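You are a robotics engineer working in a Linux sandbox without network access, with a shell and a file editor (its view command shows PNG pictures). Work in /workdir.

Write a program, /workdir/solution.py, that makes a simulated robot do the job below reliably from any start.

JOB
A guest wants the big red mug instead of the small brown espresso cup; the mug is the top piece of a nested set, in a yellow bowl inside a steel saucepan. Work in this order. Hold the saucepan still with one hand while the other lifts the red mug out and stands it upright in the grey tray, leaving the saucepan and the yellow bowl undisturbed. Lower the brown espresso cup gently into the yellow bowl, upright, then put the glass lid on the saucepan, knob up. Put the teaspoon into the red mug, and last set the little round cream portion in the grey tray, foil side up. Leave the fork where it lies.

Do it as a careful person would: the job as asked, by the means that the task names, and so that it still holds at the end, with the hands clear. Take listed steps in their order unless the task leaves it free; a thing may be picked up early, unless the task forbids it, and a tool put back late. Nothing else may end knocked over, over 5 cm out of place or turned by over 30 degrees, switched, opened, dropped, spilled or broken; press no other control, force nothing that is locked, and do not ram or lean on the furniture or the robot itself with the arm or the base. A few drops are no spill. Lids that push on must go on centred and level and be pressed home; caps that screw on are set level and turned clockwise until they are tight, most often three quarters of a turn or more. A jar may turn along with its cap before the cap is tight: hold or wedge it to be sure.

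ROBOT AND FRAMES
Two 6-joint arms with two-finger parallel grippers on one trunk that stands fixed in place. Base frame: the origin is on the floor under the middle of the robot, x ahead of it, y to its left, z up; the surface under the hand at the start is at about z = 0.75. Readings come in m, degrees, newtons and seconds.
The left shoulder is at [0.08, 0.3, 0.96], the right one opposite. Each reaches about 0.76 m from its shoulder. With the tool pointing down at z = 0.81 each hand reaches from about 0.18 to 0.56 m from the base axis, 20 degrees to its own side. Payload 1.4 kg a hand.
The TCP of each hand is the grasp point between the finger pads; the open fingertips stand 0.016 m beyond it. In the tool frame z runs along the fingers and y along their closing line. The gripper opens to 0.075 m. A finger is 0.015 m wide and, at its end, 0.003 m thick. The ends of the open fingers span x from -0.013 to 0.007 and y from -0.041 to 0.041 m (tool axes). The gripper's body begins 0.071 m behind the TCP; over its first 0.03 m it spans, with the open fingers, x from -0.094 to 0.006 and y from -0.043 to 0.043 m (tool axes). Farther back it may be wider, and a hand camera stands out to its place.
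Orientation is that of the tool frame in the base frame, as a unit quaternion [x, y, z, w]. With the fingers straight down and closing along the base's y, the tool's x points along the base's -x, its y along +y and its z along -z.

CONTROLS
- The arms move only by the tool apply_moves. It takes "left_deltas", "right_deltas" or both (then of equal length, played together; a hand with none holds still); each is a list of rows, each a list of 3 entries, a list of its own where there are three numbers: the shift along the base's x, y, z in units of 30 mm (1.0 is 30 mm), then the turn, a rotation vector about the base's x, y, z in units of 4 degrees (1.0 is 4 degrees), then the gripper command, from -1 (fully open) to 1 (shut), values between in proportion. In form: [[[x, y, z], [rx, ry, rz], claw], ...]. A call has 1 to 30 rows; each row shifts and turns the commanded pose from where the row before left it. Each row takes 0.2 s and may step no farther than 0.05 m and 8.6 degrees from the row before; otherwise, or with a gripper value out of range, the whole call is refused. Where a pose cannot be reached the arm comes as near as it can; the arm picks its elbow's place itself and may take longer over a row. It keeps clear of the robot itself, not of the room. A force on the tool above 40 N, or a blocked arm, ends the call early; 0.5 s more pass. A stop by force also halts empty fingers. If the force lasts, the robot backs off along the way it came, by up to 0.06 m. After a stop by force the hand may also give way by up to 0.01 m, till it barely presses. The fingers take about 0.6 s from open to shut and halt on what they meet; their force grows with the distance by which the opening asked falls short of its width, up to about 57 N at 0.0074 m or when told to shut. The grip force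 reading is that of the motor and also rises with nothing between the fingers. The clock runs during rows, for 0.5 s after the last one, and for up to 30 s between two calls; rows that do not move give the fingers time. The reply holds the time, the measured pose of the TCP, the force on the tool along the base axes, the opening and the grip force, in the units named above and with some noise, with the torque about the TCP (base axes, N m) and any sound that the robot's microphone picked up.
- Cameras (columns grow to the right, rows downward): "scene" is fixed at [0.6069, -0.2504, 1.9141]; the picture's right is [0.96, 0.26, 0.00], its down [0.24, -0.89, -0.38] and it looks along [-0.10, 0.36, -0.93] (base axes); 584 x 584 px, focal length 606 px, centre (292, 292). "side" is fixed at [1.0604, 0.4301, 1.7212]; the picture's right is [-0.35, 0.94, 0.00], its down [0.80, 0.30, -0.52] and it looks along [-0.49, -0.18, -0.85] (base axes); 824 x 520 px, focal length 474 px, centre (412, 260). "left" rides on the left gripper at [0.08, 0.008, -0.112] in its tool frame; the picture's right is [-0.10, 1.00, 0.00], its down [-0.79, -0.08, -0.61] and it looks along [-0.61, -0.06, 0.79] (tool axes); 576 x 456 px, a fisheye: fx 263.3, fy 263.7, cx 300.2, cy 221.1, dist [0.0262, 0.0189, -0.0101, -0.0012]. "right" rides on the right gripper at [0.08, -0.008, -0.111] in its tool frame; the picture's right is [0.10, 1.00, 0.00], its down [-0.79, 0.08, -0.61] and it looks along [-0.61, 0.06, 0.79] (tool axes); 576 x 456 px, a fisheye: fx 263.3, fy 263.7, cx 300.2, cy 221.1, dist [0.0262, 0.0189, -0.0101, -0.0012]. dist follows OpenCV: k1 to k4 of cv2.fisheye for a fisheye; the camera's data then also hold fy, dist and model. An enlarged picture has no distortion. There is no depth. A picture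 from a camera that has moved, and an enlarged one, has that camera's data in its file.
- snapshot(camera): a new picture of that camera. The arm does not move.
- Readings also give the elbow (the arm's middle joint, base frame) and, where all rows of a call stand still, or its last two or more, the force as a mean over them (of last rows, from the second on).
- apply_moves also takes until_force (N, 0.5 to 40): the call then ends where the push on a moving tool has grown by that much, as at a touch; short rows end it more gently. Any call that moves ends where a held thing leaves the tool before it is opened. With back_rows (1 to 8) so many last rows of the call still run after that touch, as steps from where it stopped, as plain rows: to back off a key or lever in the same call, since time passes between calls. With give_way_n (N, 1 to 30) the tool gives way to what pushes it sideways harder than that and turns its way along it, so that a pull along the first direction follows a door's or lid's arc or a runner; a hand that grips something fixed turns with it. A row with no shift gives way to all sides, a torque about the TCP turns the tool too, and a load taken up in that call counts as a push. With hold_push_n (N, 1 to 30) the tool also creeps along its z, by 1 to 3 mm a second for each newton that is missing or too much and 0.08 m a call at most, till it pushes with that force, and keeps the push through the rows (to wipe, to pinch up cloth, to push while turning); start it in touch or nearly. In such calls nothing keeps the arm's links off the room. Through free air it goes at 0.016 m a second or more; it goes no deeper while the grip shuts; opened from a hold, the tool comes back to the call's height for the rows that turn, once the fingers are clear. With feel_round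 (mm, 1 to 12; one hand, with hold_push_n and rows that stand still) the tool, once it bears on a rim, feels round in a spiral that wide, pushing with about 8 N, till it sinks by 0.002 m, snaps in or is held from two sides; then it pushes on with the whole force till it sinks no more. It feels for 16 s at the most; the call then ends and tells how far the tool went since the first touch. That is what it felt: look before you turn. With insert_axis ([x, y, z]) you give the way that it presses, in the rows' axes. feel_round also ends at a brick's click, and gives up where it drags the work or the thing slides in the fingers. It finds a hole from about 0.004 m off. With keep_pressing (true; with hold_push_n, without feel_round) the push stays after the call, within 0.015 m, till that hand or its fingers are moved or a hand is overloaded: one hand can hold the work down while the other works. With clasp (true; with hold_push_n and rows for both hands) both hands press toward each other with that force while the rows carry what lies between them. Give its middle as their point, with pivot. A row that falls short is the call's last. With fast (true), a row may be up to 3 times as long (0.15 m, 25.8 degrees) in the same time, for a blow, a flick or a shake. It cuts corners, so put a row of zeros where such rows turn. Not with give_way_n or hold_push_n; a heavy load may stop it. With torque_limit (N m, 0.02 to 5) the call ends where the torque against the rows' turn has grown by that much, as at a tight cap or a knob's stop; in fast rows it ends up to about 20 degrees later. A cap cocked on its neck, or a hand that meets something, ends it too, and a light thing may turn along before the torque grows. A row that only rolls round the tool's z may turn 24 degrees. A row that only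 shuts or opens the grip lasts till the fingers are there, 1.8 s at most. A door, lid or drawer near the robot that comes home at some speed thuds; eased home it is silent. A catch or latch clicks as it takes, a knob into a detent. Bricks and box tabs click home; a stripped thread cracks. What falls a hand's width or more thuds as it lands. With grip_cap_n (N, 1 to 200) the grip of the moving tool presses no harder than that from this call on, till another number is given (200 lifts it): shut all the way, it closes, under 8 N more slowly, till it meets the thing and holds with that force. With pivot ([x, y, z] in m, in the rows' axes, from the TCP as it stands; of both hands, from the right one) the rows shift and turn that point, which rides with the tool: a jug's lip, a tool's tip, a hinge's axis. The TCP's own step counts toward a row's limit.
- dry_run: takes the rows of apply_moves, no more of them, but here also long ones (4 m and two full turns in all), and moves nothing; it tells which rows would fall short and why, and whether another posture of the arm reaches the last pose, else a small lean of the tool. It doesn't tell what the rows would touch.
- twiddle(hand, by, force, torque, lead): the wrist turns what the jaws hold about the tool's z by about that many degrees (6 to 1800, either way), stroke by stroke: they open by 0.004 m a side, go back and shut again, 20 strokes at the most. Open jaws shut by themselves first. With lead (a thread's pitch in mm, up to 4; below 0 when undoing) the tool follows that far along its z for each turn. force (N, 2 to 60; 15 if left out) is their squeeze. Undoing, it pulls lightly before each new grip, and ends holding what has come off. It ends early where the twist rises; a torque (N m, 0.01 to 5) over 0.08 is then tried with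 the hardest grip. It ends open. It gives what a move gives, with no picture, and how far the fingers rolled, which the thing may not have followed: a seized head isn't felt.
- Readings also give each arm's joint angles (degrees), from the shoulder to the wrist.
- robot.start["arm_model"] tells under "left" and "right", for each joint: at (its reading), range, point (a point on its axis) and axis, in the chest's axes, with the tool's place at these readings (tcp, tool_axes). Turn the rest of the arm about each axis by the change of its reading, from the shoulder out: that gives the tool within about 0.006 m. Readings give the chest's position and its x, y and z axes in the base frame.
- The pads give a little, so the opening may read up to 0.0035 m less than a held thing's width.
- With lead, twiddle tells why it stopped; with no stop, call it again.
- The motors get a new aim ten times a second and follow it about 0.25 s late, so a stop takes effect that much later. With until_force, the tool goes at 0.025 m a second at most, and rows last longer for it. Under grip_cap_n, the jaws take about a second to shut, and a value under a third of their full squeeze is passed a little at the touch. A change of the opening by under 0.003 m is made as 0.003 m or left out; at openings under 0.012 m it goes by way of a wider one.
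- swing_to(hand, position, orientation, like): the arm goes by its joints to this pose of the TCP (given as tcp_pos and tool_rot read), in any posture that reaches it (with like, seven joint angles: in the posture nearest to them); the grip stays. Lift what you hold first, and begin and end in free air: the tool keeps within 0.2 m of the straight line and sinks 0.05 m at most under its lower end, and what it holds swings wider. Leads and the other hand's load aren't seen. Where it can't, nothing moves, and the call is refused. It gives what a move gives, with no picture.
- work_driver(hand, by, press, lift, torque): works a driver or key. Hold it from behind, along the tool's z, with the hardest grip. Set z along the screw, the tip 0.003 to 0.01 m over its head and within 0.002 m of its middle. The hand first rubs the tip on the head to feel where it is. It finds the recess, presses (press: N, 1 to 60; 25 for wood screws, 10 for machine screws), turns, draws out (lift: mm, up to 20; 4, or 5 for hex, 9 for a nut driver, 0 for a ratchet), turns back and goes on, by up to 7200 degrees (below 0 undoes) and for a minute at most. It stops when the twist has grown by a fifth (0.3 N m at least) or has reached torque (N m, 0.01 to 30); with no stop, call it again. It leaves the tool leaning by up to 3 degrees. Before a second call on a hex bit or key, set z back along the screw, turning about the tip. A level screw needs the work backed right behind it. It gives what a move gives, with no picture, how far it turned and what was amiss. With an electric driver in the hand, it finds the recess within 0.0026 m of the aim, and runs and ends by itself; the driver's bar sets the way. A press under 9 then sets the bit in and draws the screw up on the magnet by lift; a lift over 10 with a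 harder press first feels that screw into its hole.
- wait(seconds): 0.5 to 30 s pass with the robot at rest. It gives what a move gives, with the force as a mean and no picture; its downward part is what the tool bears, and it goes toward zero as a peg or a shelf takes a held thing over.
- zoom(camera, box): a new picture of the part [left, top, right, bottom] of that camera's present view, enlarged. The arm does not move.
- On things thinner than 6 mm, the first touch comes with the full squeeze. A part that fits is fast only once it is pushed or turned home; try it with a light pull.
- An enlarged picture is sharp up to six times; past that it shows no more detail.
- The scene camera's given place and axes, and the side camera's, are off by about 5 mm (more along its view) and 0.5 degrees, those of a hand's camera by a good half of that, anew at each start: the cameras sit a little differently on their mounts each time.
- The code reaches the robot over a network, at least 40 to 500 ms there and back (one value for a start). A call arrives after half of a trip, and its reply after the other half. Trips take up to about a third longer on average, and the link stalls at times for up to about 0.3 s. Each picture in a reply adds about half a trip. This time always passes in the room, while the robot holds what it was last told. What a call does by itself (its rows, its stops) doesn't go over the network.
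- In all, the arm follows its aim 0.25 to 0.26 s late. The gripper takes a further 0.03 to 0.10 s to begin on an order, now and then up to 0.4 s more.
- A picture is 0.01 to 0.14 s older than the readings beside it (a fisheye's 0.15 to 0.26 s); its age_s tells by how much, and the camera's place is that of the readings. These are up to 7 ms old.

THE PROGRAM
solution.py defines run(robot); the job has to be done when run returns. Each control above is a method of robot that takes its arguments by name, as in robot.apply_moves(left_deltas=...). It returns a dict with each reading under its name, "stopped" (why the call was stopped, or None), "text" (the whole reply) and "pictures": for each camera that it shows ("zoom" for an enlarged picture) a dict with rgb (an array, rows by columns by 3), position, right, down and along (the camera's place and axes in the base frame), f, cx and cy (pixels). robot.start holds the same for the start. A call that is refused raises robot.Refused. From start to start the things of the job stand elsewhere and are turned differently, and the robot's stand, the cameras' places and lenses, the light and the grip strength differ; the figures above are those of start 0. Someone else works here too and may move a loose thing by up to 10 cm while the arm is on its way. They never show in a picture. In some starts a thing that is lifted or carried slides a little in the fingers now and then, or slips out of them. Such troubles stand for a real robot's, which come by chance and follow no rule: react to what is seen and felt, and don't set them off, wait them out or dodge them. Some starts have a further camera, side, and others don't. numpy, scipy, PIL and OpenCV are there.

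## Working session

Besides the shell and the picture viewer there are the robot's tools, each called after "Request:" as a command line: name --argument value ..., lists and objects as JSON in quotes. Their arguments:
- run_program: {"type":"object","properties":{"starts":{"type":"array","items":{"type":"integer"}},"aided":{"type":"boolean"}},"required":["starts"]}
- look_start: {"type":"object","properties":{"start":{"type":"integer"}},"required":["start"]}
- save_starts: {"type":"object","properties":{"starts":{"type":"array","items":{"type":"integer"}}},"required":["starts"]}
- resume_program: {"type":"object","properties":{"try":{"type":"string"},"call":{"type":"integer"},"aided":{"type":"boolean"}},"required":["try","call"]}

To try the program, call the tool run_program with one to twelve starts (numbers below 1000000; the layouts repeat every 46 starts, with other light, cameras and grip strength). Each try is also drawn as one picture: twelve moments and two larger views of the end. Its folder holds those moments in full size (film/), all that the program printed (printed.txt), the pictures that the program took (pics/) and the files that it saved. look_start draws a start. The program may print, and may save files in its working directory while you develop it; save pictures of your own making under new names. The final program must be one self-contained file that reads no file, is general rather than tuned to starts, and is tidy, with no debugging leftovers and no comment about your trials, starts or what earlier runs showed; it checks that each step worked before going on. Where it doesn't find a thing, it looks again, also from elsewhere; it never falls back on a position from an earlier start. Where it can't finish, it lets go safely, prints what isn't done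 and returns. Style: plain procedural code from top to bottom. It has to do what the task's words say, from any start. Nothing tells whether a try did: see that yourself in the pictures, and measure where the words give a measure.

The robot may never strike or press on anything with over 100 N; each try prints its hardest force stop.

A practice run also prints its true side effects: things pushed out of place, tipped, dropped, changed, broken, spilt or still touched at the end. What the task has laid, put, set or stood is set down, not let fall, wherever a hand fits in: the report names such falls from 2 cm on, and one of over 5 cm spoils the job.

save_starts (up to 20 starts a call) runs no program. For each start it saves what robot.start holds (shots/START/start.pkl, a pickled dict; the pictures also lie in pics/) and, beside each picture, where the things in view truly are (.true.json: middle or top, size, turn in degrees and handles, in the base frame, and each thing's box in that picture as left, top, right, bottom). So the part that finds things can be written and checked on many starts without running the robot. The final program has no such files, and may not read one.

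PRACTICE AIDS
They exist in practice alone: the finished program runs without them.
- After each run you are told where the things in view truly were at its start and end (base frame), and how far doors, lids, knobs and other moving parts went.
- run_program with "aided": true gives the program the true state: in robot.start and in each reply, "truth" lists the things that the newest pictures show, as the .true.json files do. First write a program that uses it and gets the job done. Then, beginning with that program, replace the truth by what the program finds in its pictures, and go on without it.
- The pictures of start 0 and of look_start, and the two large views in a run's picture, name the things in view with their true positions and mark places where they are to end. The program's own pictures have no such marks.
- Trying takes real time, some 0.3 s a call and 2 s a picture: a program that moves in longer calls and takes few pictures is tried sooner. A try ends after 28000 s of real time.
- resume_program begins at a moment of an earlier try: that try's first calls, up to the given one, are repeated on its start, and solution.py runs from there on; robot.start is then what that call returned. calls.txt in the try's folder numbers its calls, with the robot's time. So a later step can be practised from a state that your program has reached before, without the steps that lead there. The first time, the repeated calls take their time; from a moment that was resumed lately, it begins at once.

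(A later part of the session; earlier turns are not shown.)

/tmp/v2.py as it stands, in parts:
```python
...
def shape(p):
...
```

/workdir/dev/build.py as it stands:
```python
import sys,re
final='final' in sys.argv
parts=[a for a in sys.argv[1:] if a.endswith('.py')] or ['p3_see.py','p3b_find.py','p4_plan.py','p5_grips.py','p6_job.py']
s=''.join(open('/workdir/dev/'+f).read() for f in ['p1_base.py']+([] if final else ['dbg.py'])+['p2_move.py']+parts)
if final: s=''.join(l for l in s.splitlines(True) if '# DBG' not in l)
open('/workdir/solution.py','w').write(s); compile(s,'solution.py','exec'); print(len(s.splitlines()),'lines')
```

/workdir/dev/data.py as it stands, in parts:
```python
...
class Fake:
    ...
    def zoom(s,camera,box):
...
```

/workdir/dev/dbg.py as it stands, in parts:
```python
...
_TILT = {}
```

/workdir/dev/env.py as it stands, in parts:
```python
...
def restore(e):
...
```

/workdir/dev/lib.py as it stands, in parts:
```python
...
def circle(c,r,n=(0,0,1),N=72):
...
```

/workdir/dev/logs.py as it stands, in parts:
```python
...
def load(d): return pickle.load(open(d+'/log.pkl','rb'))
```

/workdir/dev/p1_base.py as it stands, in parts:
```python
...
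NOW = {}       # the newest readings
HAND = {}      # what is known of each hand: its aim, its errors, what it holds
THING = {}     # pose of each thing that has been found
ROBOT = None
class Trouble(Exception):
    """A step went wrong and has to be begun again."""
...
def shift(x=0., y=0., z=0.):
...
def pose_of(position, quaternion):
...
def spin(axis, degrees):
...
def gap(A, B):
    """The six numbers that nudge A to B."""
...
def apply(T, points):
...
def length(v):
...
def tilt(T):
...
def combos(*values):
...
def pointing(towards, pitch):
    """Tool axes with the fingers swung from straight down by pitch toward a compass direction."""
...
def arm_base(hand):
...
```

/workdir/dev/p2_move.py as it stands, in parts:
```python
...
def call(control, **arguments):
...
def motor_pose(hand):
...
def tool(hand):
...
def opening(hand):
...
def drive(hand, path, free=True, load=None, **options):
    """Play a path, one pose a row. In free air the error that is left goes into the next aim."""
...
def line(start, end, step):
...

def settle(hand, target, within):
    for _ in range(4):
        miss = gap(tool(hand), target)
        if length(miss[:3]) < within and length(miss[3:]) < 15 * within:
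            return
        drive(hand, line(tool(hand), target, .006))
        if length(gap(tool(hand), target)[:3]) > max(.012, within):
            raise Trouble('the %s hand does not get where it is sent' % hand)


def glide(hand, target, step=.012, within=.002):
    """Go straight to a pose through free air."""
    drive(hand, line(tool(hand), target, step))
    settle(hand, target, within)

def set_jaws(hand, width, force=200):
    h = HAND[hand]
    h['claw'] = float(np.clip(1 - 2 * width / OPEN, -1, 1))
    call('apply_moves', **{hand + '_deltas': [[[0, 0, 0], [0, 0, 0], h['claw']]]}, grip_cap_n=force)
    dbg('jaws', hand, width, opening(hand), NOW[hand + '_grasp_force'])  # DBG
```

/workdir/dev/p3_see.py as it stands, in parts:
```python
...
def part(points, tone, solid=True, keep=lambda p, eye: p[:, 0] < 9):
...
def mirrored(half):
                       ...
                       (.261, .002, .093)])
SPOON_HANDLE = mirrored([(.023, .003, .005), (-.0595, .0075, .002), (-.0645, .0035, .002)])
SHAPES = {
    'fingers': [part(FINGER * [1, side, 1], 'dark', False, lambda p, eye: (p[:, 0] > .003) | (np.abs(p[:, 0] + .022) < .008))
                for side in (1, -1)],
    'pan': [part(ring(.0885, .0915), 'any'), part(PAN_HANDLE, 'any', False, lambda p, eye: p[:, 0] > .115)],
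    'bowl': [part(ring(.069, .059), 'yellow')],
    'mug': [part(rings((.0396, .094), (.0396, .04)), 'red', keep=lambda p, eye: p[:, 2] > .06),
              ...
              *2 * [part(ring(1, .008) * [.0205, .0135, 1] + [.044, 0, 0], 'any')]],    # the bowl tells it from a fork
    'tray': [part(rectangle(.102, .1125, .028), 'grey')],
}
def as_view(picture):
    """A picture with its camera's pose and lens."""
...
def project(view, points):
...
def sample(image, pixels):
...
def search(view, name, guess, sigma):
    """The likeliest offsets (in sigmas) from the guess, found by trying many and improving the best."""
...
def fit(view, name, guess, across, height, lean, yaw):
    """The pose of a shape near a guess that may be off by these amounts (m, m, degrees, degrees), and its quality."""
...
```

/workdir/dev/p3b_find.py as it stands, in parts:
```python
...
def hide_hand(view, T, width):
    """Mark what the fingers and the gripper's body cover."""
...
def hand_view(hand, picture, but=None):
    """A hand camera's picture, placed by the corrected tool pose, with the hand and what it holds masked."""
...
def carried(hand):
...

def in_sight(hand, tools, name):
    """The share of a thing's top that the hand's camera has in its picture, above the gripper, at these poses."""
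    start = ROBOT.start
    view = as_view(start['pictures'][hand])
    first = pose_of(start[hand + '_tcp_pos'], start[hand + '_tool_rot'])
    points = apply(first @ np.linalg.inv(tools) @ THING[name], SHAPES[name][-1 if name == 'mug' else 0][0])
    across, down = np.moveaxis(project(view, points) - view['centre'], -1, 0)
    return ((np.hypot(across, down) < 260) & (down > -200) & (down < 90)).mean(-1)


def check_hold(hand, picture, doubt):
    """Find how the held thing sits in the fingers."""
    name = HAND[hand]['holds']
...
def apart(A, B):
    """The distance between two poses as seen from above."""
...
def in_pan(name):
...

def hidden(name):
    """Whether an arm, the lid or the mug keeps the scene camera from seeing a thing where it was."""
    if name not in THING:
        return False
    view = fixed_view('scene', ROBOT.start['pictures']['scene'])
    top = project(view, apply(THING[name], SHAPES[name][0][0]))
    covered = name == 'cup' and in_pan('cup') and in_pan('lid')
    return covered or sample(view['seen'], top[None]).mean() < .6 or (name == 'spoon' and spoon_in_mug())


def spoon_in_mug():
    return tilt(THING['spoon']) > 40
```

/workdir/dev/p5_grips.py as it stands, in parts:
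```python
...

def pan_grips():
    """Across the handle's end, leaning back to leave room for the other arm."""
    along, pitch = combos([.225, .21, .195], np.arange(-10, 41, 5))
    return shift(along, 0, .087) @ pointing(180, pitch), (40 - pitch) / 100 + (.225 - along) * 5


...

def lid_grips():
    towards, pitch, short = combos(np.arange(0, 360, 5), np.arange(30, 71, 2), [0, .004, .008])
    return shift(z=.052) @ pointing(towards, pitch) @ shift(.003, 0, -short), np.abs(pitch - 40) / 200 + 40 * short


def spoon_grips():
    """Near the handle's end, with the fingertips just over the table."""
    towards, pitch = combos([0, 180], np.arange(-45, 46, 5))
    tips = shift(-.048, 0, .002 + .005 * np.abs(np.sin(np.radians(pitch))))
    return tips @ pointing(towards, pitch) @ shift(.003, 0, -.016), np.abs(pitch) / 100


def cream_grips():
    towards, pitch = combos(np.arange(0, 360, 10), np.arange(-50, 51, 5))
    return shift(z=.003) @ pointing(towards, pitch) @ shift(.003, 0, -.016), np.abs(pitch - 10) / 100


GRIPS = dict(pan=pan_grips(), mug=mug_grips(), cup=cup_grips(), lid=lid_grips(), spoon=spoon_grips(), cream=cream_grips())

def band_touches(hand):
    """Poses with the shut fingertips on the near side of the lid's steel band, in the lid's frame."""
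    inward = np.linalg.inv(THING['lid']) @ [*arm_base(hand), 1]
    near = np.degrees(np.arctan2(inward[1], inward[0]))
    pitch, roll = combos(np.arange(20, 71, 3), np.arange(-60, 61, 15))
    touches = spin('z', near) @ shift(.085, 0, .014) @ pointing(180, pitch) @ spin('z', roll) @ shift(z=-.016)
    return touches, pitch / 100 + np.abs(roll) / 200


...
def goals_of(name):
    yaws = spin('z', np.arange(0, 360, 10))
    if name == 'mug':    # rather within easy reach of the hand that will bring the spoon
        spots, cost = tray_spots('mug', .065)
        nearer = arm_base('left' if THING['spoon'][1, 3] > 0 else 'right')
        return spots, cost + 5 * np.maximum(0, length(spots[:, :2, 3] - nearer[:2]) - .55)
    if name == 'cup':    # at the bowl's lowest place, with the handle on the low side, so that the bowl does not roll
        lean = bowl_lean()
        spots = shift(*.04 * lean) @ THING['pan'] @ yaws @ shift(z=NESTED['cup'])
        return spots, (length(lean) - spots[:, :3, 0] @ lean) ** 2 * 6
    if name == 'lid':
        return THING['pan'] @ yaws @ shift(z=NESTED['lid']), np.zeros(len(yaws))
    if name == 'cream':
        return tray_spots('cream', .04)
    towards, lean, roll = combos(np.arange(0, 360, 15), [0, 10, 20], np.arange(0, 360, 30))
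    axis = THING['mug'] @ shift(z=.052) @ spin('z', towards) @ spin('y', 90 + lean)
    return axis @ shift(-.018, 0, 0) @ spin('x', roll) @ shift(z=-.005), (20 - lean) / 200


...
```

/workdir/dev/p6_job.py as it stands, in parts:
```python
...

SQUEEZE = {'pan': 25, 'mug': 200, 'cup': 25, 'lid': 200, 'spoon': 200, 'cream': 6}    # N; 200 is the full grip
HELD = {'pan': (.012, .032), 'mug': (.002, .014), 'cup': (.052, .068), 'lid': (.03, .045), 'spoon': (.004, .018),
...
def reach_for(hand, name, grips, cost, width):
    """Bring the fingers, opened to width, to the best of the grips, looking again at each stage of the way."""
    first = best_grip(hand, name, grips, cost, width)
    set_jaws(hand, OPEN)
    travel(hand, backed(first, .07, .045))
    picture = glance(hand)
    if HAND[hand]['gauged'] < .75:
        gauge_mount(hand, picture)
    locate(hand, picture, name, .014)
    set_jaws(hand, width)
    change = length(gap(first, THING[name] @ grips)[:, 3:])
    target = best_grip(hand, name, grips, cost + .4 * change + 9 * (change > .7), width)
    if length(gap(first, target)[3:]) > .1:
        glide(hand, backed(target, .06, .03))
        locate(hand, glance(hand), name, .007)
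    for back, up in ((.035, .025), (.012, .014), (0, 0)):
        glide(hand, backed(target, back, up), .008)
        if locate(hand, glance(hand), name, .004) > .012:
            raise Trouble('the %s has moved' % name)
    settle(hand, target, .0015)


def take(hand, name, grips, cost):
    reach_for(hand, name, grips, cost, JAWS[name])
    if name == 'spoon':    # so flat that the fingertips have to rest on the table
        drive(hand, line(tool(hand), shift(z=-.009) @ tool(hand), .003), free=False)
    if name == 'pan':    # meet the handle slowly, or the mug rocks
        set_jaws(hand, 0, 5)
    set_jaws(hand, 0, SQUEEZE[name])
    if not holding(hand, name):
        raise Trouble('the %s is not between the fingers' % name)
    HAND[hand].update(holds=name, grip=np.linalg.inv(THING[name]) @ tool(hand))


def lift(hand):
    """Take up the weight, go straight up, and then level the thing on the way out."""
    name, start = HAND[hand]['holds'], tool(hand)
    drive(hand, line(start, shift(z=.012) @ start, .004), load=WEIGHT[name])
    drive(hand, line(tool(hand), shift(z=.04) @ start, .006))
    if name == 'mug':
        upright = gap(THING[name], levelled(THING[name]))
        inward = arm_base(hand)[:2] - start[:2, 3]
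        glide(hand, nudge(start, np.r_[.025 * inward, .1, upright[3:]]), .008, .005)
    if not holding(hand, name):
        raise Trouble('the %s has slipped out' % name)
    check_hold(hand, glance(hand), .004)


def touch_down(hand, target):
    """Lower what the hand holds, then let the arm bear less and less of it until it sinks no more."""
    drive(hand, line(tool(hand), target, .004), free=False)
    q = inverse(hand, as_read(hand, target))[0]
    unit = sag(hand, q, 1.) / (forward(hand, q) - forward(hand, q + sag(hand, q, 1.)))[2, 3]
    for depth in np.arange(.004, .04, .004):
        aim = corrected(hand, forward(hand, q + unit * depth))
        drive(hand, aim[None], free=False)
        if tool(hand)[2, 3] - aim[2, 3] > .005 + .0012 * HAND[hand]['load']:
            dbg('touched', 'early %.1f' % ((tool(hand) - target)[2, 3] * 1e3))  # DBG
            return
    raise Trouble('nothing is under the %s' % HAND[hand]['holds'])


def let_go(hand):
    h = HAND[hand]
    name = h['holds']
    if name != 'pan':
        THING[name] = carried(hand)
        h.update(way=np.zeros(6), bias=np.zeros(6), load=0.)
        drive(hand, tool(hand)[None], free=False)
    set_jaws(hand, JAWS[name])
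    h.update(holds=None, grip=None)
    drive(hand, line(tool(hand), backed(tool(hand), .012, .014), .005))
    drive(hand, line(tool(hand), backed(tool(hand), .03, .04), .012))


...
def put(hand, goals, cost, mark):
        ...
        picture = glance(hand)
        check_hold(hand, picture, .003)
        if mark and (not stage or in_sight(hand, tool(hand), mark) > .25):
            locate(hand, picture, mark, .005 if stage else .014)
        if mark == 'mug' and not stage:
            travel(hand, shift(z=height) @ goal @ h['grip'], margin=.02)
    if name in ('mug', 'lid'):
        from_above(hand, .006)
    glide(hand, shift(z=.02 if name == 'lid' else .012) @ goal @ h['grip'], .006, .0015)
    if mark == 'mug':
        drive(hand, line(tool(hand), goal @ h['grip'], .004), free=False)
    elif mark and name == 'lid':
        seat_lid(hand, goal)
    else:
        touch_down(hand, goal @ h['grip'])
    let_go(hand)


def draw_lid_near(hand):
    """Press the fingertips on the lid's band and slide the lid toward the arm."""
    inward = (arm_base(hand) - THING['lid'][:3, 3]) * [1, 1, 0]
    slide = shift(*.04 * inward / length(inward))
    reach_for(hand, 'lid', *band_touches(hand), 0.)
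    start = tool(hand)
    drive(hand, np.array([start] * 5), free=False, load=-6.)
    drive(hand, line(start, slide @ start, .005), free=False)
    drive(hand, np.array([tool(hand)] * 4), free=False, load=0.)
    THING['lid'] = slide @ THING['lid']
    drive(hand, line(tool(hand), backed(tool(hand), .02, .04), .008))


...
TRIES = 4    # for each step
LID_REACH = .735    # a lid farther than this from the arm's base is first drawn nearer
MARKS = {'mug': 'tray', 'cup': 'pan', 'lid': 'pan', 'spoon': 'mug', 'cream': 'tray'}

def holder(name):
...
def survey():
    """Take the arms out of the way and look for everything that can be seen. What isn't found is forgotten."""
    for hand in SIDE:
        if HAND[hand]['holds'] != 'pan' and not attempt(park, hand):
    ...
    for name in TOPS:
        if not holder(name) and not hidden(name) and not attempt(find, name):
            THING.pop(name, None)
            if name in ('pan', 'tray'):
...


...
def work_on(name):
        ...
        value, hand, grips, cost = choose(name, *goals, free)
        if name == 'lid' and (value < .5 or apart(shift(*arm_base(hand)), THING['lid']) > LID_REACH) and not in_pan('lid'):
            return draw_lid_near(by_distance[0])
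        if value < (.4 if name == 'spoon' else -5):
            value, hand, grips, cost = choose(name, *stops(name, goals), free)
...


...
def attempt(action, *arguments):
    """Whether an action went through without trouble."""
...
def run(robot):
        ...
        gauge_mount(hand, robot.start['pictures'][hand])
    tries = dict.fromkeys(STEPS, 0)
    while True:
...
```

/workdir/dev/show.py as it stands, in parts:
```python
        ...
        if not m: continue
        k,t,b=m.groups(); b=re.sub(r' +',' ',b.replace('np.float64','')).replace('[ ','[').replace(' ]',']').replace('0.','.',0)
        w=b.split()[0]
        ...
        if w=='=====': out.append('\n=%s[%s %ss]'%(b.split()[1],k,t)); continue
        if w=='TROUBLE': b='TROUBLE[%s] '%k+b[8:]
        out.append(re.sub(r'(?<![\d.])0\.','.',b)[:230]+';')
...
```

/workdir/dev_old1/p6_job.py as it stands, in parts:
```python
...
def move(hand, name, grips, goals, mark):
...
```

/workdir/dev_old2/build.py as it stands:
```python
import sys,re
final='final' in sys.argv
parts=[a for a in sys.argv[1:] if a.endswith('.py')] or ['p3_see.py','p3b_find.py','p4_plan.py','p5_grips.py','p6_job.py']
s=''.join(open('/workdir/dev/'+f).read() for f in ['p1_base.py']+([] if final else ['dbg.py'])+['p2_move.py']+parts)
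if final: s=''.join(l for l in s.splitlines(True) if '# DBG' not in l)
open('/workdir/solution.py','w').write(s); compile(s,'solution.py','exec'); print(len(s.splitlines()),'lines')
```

View /tmp/a.jpg

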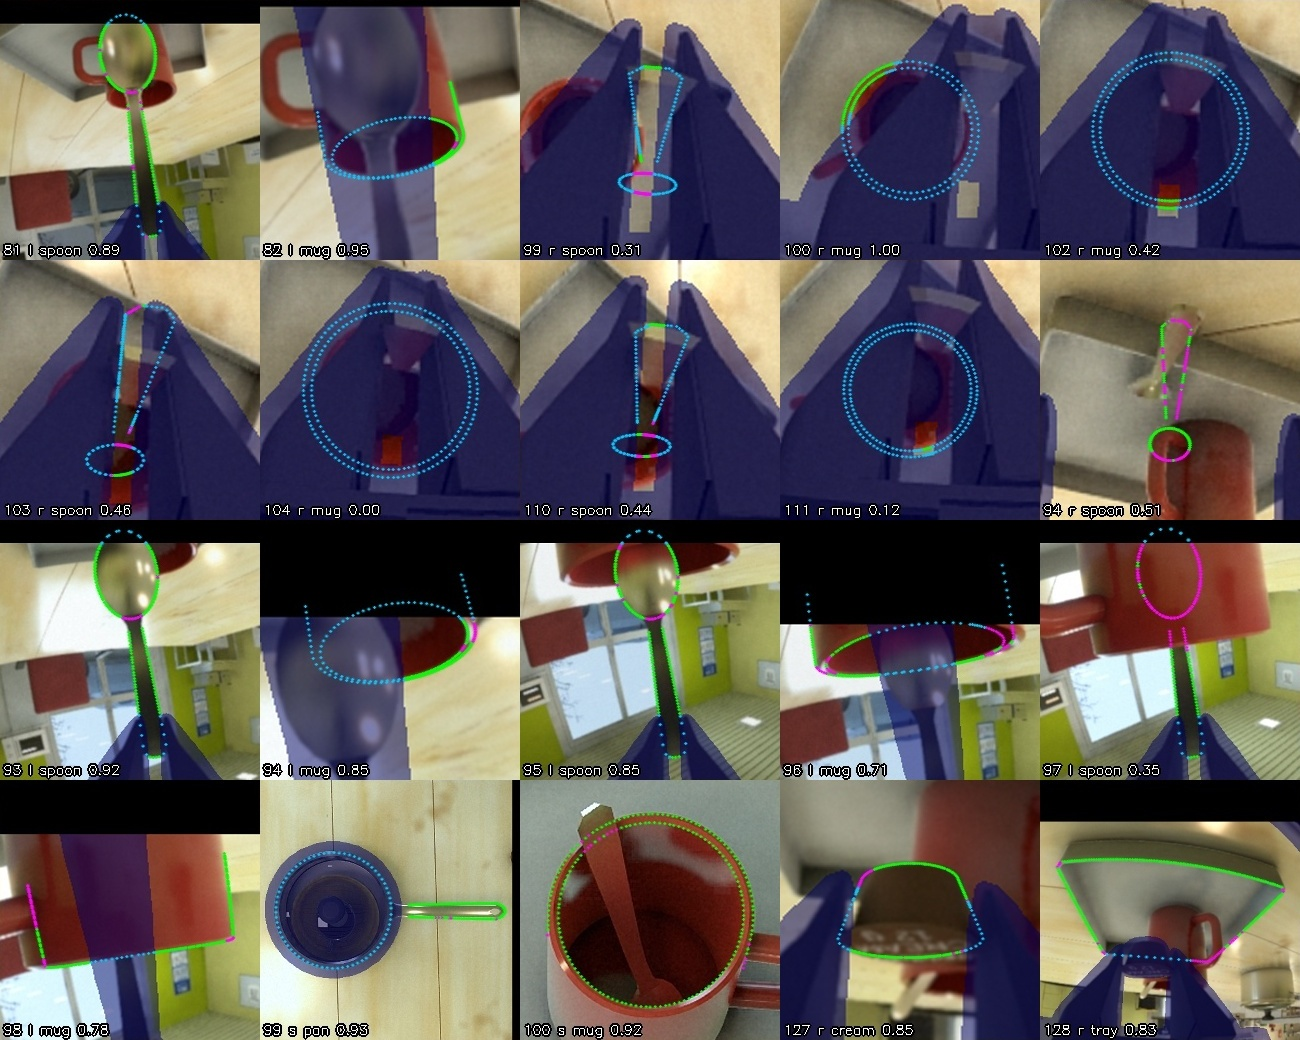

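```bash
cd /workdir; f() { sed 's/offset//; s/doubt //; s/  */ /g; s/np.float64//g; s/drive //' | cut -c1-135; }; sed -n '/put cream/,/LOOK s/p' runs/021_start19/dbg.txt | f; python3 - <<'E'
import cv2,numpy as np,glob
fs=sorted(glob.glob('runs/021_start19/pics/4*right.png'))[-1:]+sorted(glob.glob('runs/021_start19/pics/4*zoom.png'))[-3:-2]
a=[cv2.imread(f) for f in fs]; a=[cv2.resize(i,(i.shape[1]*456//i.shape[0],456)) for i in a]
cv2.imwrite('/tmp/a.jpg',np.hstack(a))
E
```

```text
[375 628s] put cream value 0.28 [ 0.366 -0.291 0.753] [ -1. 13. 138. -5. -9. -16.]
[375 628s] travel right height 0.953 space 0.053
[377 640s] r 48 at [ 0.356 -0.291 0.957] miss [ 0.1 -2. -3.7] [ 0.9 -0. -0.5] bias [-3. -1. 5.] elb 119 F [2.5, 0.3, 0.5] 
[378 642s] r 9 at [ 0.356 -0.294 0.85 ] miss [0.3 1.1 1.4] [ 0.1 -0.3 0.1] bias [-3. -3. 2.] elb 139 F [0.4, 0.6, 2.5] 
[379 642s] HOLD r cream 0.003 q 0.85 [-0.8 -1.6 -0.4] [-6.4 2.6 -0. ] [ 16. -18. -5.] #127
[379 642s] LOOK r tray 0.014 q 0.83 [-1.5 -9.9 -8.9] [-1.8 4. 1.6] [ 16. -18. -5.] #128
[380 645s] r 9 at [ 0.354 -0.293 0.81 ] miss [ 1.9 -0.6 0.7] [-0.1 -0.1 -0.1] bias [-3. -2. 3.] elb 141 F [-1.2, 0.9, 1.1] 
[381 646s] r 2 at [ 0.356 -0.294 0.81 ] miss [-0. 0.4 0.5] [ 0.2 -0.2 0. ] bias [-1. -3. 4.] elb 141 F [-3.0, 1.4, 0.2] 
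[382 646s] HOLD r cream 0.003 q 0.72 [ 0.7 0.2 -0.4] [-1.6 -1.2 0. ] [ 8. -9. -3.] #129
[382 646s] LOOK r tray 0.005 q 0.86 [-0. -1. -1.] [-0.5 0.1 -0. ] [ 8. -9. -3.] #130
[383 649s] r 8 at [ 0.355 -0.294 0.783] miss [ 1. -0.1 0.1] [0.1 0.3 0.1] bias [-1. -2. 4.] elb 142 F [-2.0, 1.5, 2.3] 
[384 651s] r 6 at [ 0.357 -0.294 0.772] miss [-0.9 -0.2 -1.1] [-0.1 0.2 -0.1] bias [-0. -2. 5.] elb 142 F [-2.4, 1.0, 2.6] contact
[385 652s] r 1 at [ 0.356 -0.294 0.772] miss [-7.1 0.3 -4.8] [ 0. 1.5 -0.2] bias [-0. -2. 5.] elb 142 F [-1.3, -0.4, 5.0] contact
[386 652s] r 1 at [ 0.356 -0.294 0.772] miss [-13.2 1.4 -8.4] [0.1 3. 0. ] bias [-0. -2. 5.] elb 142 F [-2.5, 0.7, 6.9] contact
[386 652s] touched early 0.6
[387 653s] r 1 at [ 0.362 -0.293 0.772] miss [-5.4 -1.8 0. ] [ 0.5 1.5 -0.4] bias [0. 0. 0.] elb 143 F [-0.4, -1.6, 4.4] contact
[388 654s] jaws right 0.06 0.0595 0.0
[389 657s] r 8 at [ 0.359 -0.292 0.794] miss [-3.4 -3.6 2.3] [ 0.4 1.1 -0.3] bias [0. 0. 0.] elb 143 F [2.8, -0.5, -2.3] 
[390 659s] r 9 at [ 0.34 -0.301 0.856] miss [1. 1.2 1.1] [ 0.6 -0.2 0.3] bias [-3. -4. 2.] elb 140 F [0.6, 1.4, -1.9] 
[390 659s] travel right height 0.916 space 0.053
[392 667s] r 35 at [ 0.091 -0.658 0.978] miss [-0.8 -1.9 2.2] [-0.8 -1.9 -0.5] bias [-2. -2. 3.] elb 94 F [0.0, 3.4, -1.1] 
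[393 667s] LOOK s pan 0.008 q 0.95 [0.1 0. 0. ] [ 0. -0. 0.] [14. -6. -1.] #131
```

View /tmp/a.jpg

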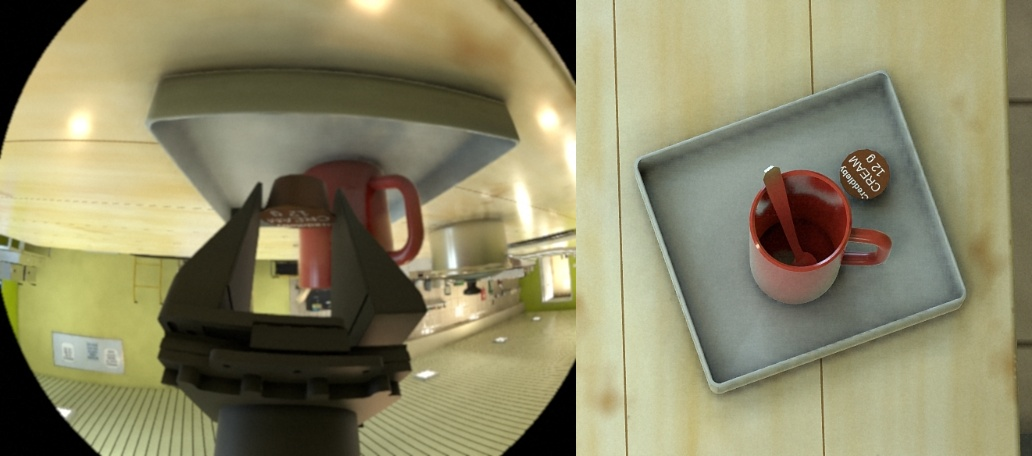

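```bash
cd /workdir; cat > dev/ed.py <<'E'
def sub(f,a,b):
    s=open('/workdir/dev/'+f).read(); assert s.count(a)==1,(f,a,s.count(a)); open('/workdir/dev/'+f,'w').write(s.replace(a,b))
def fun(f,name,new):
    import re
    s=open('/workdir/dev/'+f).read(); a=s.index('def %s('%name); m=re.search(r'\n\n\n(?=\S)',s[a:]); b=a+m.end() if m else len(s)
    open('/workdir/dev/'+f,'w').write(s[:a]+(new.strip('\n')+('\n\n\n' if m else '\n') if new else '')+s[b:])
E
python3 - <<'E'
exec(open('/workdir/dev/ed.py').read())
fun('p2_move.py','settle','''
def settle(hand, target, within):
    """Make up what is left of a move. If that doesn't help, the hand is touching something and stops pushing."""
    bias = HAND[hand]['bias']
    for tries in range(4):
        miss = gap(tool(hand), target)
        if length(miss[:3]) < within and length(miss[3:]) < 15 * within:
            return
        if tries and length(miss[:3]) > max(.012, within):
            raise Trouble('the %s hand does not get where it is sent' % hand)
        if tries < 3:
            drive(hand, line(tool(hand), target, .006))
    HAND[hand]['bias'] = bias
''')
sub('p2_move.py',"""    call('apply_moves', **{hand + '_deltas': [[[0, 0, 0], [0, 0, 0], h['claw']]]}, grip_cap_n=force)
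""","""    if call('apply_moves', **{hand + '_deltas': [[[0, 0, 0], [0, 0, 0], h['claw']]]}, grip_cap_n=force)['stopped']:
        h.update(aim=motor_pose(hand), bias=np.zeros(6), way=np.zeros(6))
""")
sub('p3_see.py',"SPOON_HANDLE = mirrored([(.023, .003, .005), (-.0595, .0075, .002), (-.0645, .0035, .002)])",
 "SPOON_HANDLE = mirrored([(.023, .003, .007), (.003, .004, .009), (-.025, .0056, .007), (-.0595, .0075, .003),\n                         (-.0645, .0035, .002)])")
sub('p3_see.py',"    'tray': [part(rect","    'spoon handle': [part(SPOON_HANDLE, 'any', False, lambda p, eye: p[:, 0] < .018)],\n    'tray': [part(rect")
fun('p3b_find.py','in_sight','''
def in_sight(hand, tools, name):
    """The share of a thing's top that the hand's camera sees past the fingers at these poses."""
    start = ROBOT.start
    view = as_view(start['pictures'][hand])
    first = pose_of(start[hand + '_tcp_pos'], start[hand + '_tool_rot'])
    view['seen'] = cv2.circle(0 * view['seen'], tuple(int(c) for c in view['centre']), 260, 1, -1)
    view['seen'][:20] = 0
    hide_hand(view, first, opening(hand))
    points = apply(first @ np.linalg.inv(tools) @ THING[name], SHAPES[name][-1 if name == 'mug' else 0][0])
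    return sample(view['seen'], project(view, points.reshape(-1, *points.shape[-2:]))).mean(-1)
''')
sub('p3b_find.py','def hidden(name):','''def spoon_leaning():
    """The spoon's pose if the scene camera sees its handle lean on the mug's rim, else None."""
    view = zoom_on('scene', THING['mug'][:3, 3] + [0, 0, .07], .2)
    poses = THING['mug'] @ spin('z', np.arange(0, 360, 20)) @ shift(.004, 0, .057) @ spin('y', 54) @ shift(z=-.005)
    found, quality = max((fit(view, 'spoon handle', T, .003, .003, 5, 7) for T in poses), key=lambda both: both[1])
    dbg('leaning', 'q %.2f' % quality)  # DBG
    return found if quality > .6 else None


def hidden(name):''')
sub('p3b_find.py'," < .6 or (name == 'spoon' and spoon_in_mug())"," < .6")
fun('p5_grips.py','lid_grips','''
def lid_grips():
    """Across the knob; for a lid that is too far for that, with the fingertips only."""
    towards, pitch, short = combos(np.arange(0, 360, 5), np.arange(30, 71, 2), np.arange(0, .025, .004))
    grips = shift(z=.052) @ pointing(towards, pitch) @ shift(.003, 0, -short)
    return grips, np.abs(pitch - 40) / 200 + 25 * short + .25 * (short > .005)


def over_table(tips, height):
    """Tool poses with the fingertips' middle over the given places and their lowest corner at a height."""
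    return shift(z=height + .01 * np.abs(tips[:, 2, 0])) @ tips @ shift(.003, 0, -.016)
''')
fun('p5_grips.py','spoon_grips','''
def spoon_grips():
    """Where the handle arches clear of the table, and rather with the bowl on the camera's side."""
    towards, pitch = combos([0, 180], np.arange(-45, 46, 5))
    return over_table(shift(SPOON_X) @ pointing(towards, pitch), 0.), np.abs(pitch) / 100 + .5 * (towards == 0)
''')
fun('p5_grips.py','cream_grips','''
def cream_grips():
    towards, pitch = combos(np.arange(0, 360, 10), np.arange(-50, 51, 5))
    return over_table(pointing(towards, pitch), .006), np.abs(pitch - 10) / 100
''')
fun('p5_grips.py','band_touches','')
sub('p5_grips.py','SPOON_X','-.03')
sub('p5_grips.py',"spots = shift(*.04 * lean)","spots = shift(*CUP_OUT * lean)")
sub('p5_grips.py',"def pan_grips","CUP_OUT = .04\n\n\ndef pan_grips")
sub('p6_job.py',"""    for back, up in ((.035, .025), (.012, .014), (0, 0)):
""","""    if name == 'spoon':    # its grip is on the table itself
        target = shift(z=.008) @ target
    for back, up in ((.035, .025), (.012, .014), (0, 0)):
""")
sub('p6_job.py',"drive(hand, line(tool(hand), shift(z=-.009) @ tool(hand), .003), free=False)","touch_down(hand, shift(z=-.005) @ tool(hand))")
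sub('p6_job.py',"'spoon': 200, 'cream': 6","'spoon': 20, 'cream': 6")
sub('p6_job.py',"raise Trouble('nothing is under the %s' % HAND[hand]['holds'])","raise Trouble('the %s hand finds nothing under it' % hand)")
sub('p6_job.py',"h.update(way=np.zeros(6), bias=np.zeros(6), load=0.)","h.update(way=np.zeros(6), bias=h['bias'] * (h['load'] < 2), load=0.)")
fun('p6_job.py','draw_lid_near','''
def draw_near(hand):
    """Slide what the fingertips hold over the table toward the arm."""
    inward = (arm_base(hand) - tool(hand)[:3, 3]) * [1, 1, 0]
    drive(hand, line(tool(hand), shift(*.065 * inward / length(inward)) @ tool(hand), .005), free=False)
    let_go(hand)
''')
sub('p6_job.py',"""        if name == 'lid' and (value < .5 or apart(shift(*arm_base(hand)), THING['lid']) > LID_REACH) and not in_pan('lid'):
            return draw_lid_near(by_distance[0])
""","")
sub('p6_job.py',"""        lift(hand)
""","""        if name == 'lid' and apart(tool(hand), THING['lid']) > .007 and apart(tool(hand), shift(*arm_base(hand))) > .68:
            return draw_near(hand)
        lift(hand)
""")
sub('p6_job.py',"LID_REACH = .735    # a lid farther than this from the arm's base is first drawn nearer\n","")
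sub('p6_job.py',"""        if not holder(name) and not hidden(name) and not attempt(find, name):
""","""        if holder(name) or hidden(name):
            continue
        if name == 'spoon' and spoon_in_mug():    # unless it is seen to lie elsewhere
            spoon_leaning() is not None or attempt(find, name)
        elif not attempt(find, name):
""")
sub('p3b_find.py',"    return tilt(THING['spoon']) > 40","    return {'spoon', 'mug'} <= set(THING) and tilt(THING['spoon']) > 40")
sub('p6_job.py',"""    glide(hand, shift(z=.02 if name""","""    dbg('tilts', name, 'true', _TILT.get(name), 'believed %.0f' % tilt(carried(hand)))  # DBG
    glide(hand, shift(z=.02 if name""")
sub('p6_job.py',"    tries = dict.fromkeys","    dbg_vary()  # DBG\n    tries = dict.fromkeys")
open('/workdir/dev/dbg.py','a').write('''def dbg_vary():
    global CUP_OUT
    CUP_OUT = [.06, .08, .095][int(abs(NOW['left_tcp_pos'][0] + NOW['right_tcp_pos'][1] * 2) * 1e4) % 3]
    dbg('vary', CUP_OUT)
''')
E
python3 dev/build.py
cat > /tmp/c2.py <<'E'
exec(open('/workdir/dev/env.py').read()); exec(open('/workdir/dev/p6_job.py').read())
from PIL import Image
def pic(f):
    p=json.load(open(f[:-3]+'json')); p['rgb']=np.array(Image.open(f).convert('RGB')); return p
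o=[]
for d in ['021_start19','021_start10','021_start5']:
    L=pickle.load(open('/workdir/runs/%s/log.pkl'%d,'rb'))
    Z=sorted(glob.glob('/workdir/runs/%s/pics/*zoom.png'%d))
    for e in L:
        if e['kind']=='look' and e['hand']=='scene' and e['name']=='mug' and e['call']>60:
            restore(e); c=THING['mug'][:3,3]+[0,0,.095]; THING['mug']=on_level
            best=None
            e['d']=d
    calls=[l for l in open('/workdir/runs/%s/calls.txt'%d) if 'zoom' in l]
    idx={int(l.split()[0]):k for k,l in enumerate(calls)}
    for e in [e for e in L if 'd' in e]:
        restore(e); p=pic(Z[idx[e['call']]]); THING['mug']=e['found']
        zoom_on=lambda *a: as_view(p)
        dbg=lambda *a: o.append(a[1]); t=time.time(); r=spoon_leaning()
        print(d[4:],e['call'],o[-1],'%.1fs'%(time.time()-t),None if r is None else round(tilt(r)),end='; ')
    print()
qs=[]
for d in ['021_start19','021_start10','021_start5']:
    for e in pickle.load(open('/workdir/runs/%s/log.pkl'%d,'rb')):
        if e['kind']=='look' and e['hand']=='left' and e['name']=='spoon' and e['doubt']==.004 and e['quality']>.5:
            restore(e); f,q=fit(hand_view('left',e['pic']),'spoon',e['guess'],.004,.003,1.2,2); qs.append((e['quality'],q,(f-e['found'])[2,3]*1e3))
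print(np.mean(qs,0))
E
python3 /tmp/c2.py
```

```text
1423 lines
start19 84 q 0.52 5.6s None; start19 128 q 0.59 5.5s None; start19 173 q 0.53 5.4s None; start19 212 q 0.55 5.3s None; start19 239 q 0.51 5.2s None; start19 281 q 0.92 5.3s 64; start19 313 q 0.92 4.9s 63; start19 347 q 0.92 5.2s 63; start19 394 q 0.92 5.3s 64; 
start10 78 q 0.42 4.8s None; start10 118 q 0.40 4.9s None; start10 160 q 0.39 4.9s None; start10 190 q 0.39 4.8s None; start10 218 q 0.44 4.8s None; start10 255 q 0.39 5.1s None; start10 291 q 0.37 5.2s None; 
start5 90 q 0.47 5.3s None; start5 135 q 0.45 5.3s None; start5 185 q 0.48 5.4s None; start5 203 q 0.48 5.3s None; start5 241 q 0.41 5.2s None; start5 292 q 0.40 5.3s None; start5 304 q 0.42 5.3s None; 
[ 0.818  0.81  -0.02 ]
```

```bash
cd /workdir; python3 - <<'E'
exec(open('/workdir/dev/ed.py').read())
fun('p3b_find.py','spoon_leans','') if 0 else None
fun('p3b_find.py','spoon_leaning','''
def spoon_leaning():
    """Whether the scene camera sees the spoon's handle lean on the mug's rim."""
    view = zoom_on('scene', THING['mug'][:3, 3] + [0, 0, .07], .2)
    poses = THING['mug'] @ spin('z', np.arange(0, 360, 20)) @ shift(.004, 0, .057) @ spin('y', 54) @ shift(z=-.005)
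    dbg('leaning', 'q %.2f' % max(fit(view, 'spoon handle', T, .003, .003, 5, 7)[1] for T in poses))  # DBG
    return any(fit(view, 'spoon handle', T, .003, .003, 5, 7)[1] > .72 for T in poses)
''')
sub('p6_job.py',"""        if name == 'spoon' and spoon_in_mug():    # unless it is seen to lie elsewhere
            spoon_leaning() is not None or attempt(find, name)
""","""        if name == 'spoon' and spoon_in_mug():
            if not spoon_leaning():
                attempt(find, name)    # it may have fallen beside the mug
""")
s=open('dev/show.py').read()
s=s.replace("        if w=='TROUBLE'","        if w=='!!': b='!![%s] '%k+b[3:].split(';')[0].split('(the read')[0].replace('stopped in ','').replace('the force on the tool passed its limit at','force')[:110]\n        if w=='TROUBLE' and 'stopped' in b: continue\n        if w=='TROUBLE'")
open('dev/show.py','w').write(s)
E
python3 dev/build.py; (python3 /tmp/b6.py 0 > /tmp/o0 2>&1 & python3 /tmp/b6.py 1 > /tmp/o1 2>&1; wait); cat /tmp/o0 /tmp/o1 | sed 's/ [0-9]*s$//; s/^...=//; s/ ||//' | paste -sd';'
```

```text
1423 lines
0 1.4 l1.5(y140) l1.1 l1.4 r1.0;2 .5 l.6(y-80) l1.7 l1.4 r1.2;4 1.1 l1.4(y140) l1.6 l-.3(relay 2.6 0s) r.9;6 1.1 l.9(y-100) l1.3 l1.0 r.8;8 1.1 l1.8(y170) l1.4 l-8.5(relay 2.6 0s) r1.2;10 .9 l1.7(y160) l1.7 l1.4 r1.2;12 1.3 l1.7(y-170) l1.7 l.9 r1.2;19 .8 l1.0(y-80) l1.7 l-8.5(relay 2.4 0s) r1.0;22 .8 l.9(y-80) l1.7 r-8.5(relay 2.3 0s) r1.2;28 .4 l1.6(y160) l1.7 l.7 r.6;33 1.5 l1.8(y170) l1.1 r-8.5(relay 1.8 0s) r-.6(relay 2.0 1s);39 1.2 l1.7(y160) l1.7 l-.7(relay 2.6 0s) r1.2;1 .4 l1.2(y140) l1.5 l1.4 l1.0;3 1.1 l1.6(y170) l.7 l1.4 r1.2;5 .4 l1.7(y170) l1.7 l1.4 r1.1;7 1.0 l.9(y-100) l1.1 l1.2 r1.2;9 .8 l.9(y-100) l1.7 l1.3 r1.2;11 .5 l1.7(y160) l1.3 l1.3 r1.2;17 1.0 l1.8(y180) l1.7 r-8.5(relay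 2.1 0s) r1.1;20 1.4 l1.8(y180) l1.3 l1.4 r1.2;25 .9 l1.5(y180) l.3 l1.4 r1.2;32 1.2 l1.8(y180) l1.6 r-8.5(relay 2.1 0s) r1.2;36 .7 l1.7(y160) l.5 l1.3 r1.1;43 .9 l1.7(y160) l.9 l-8.5(relay 2.6 0s) r1.2
```

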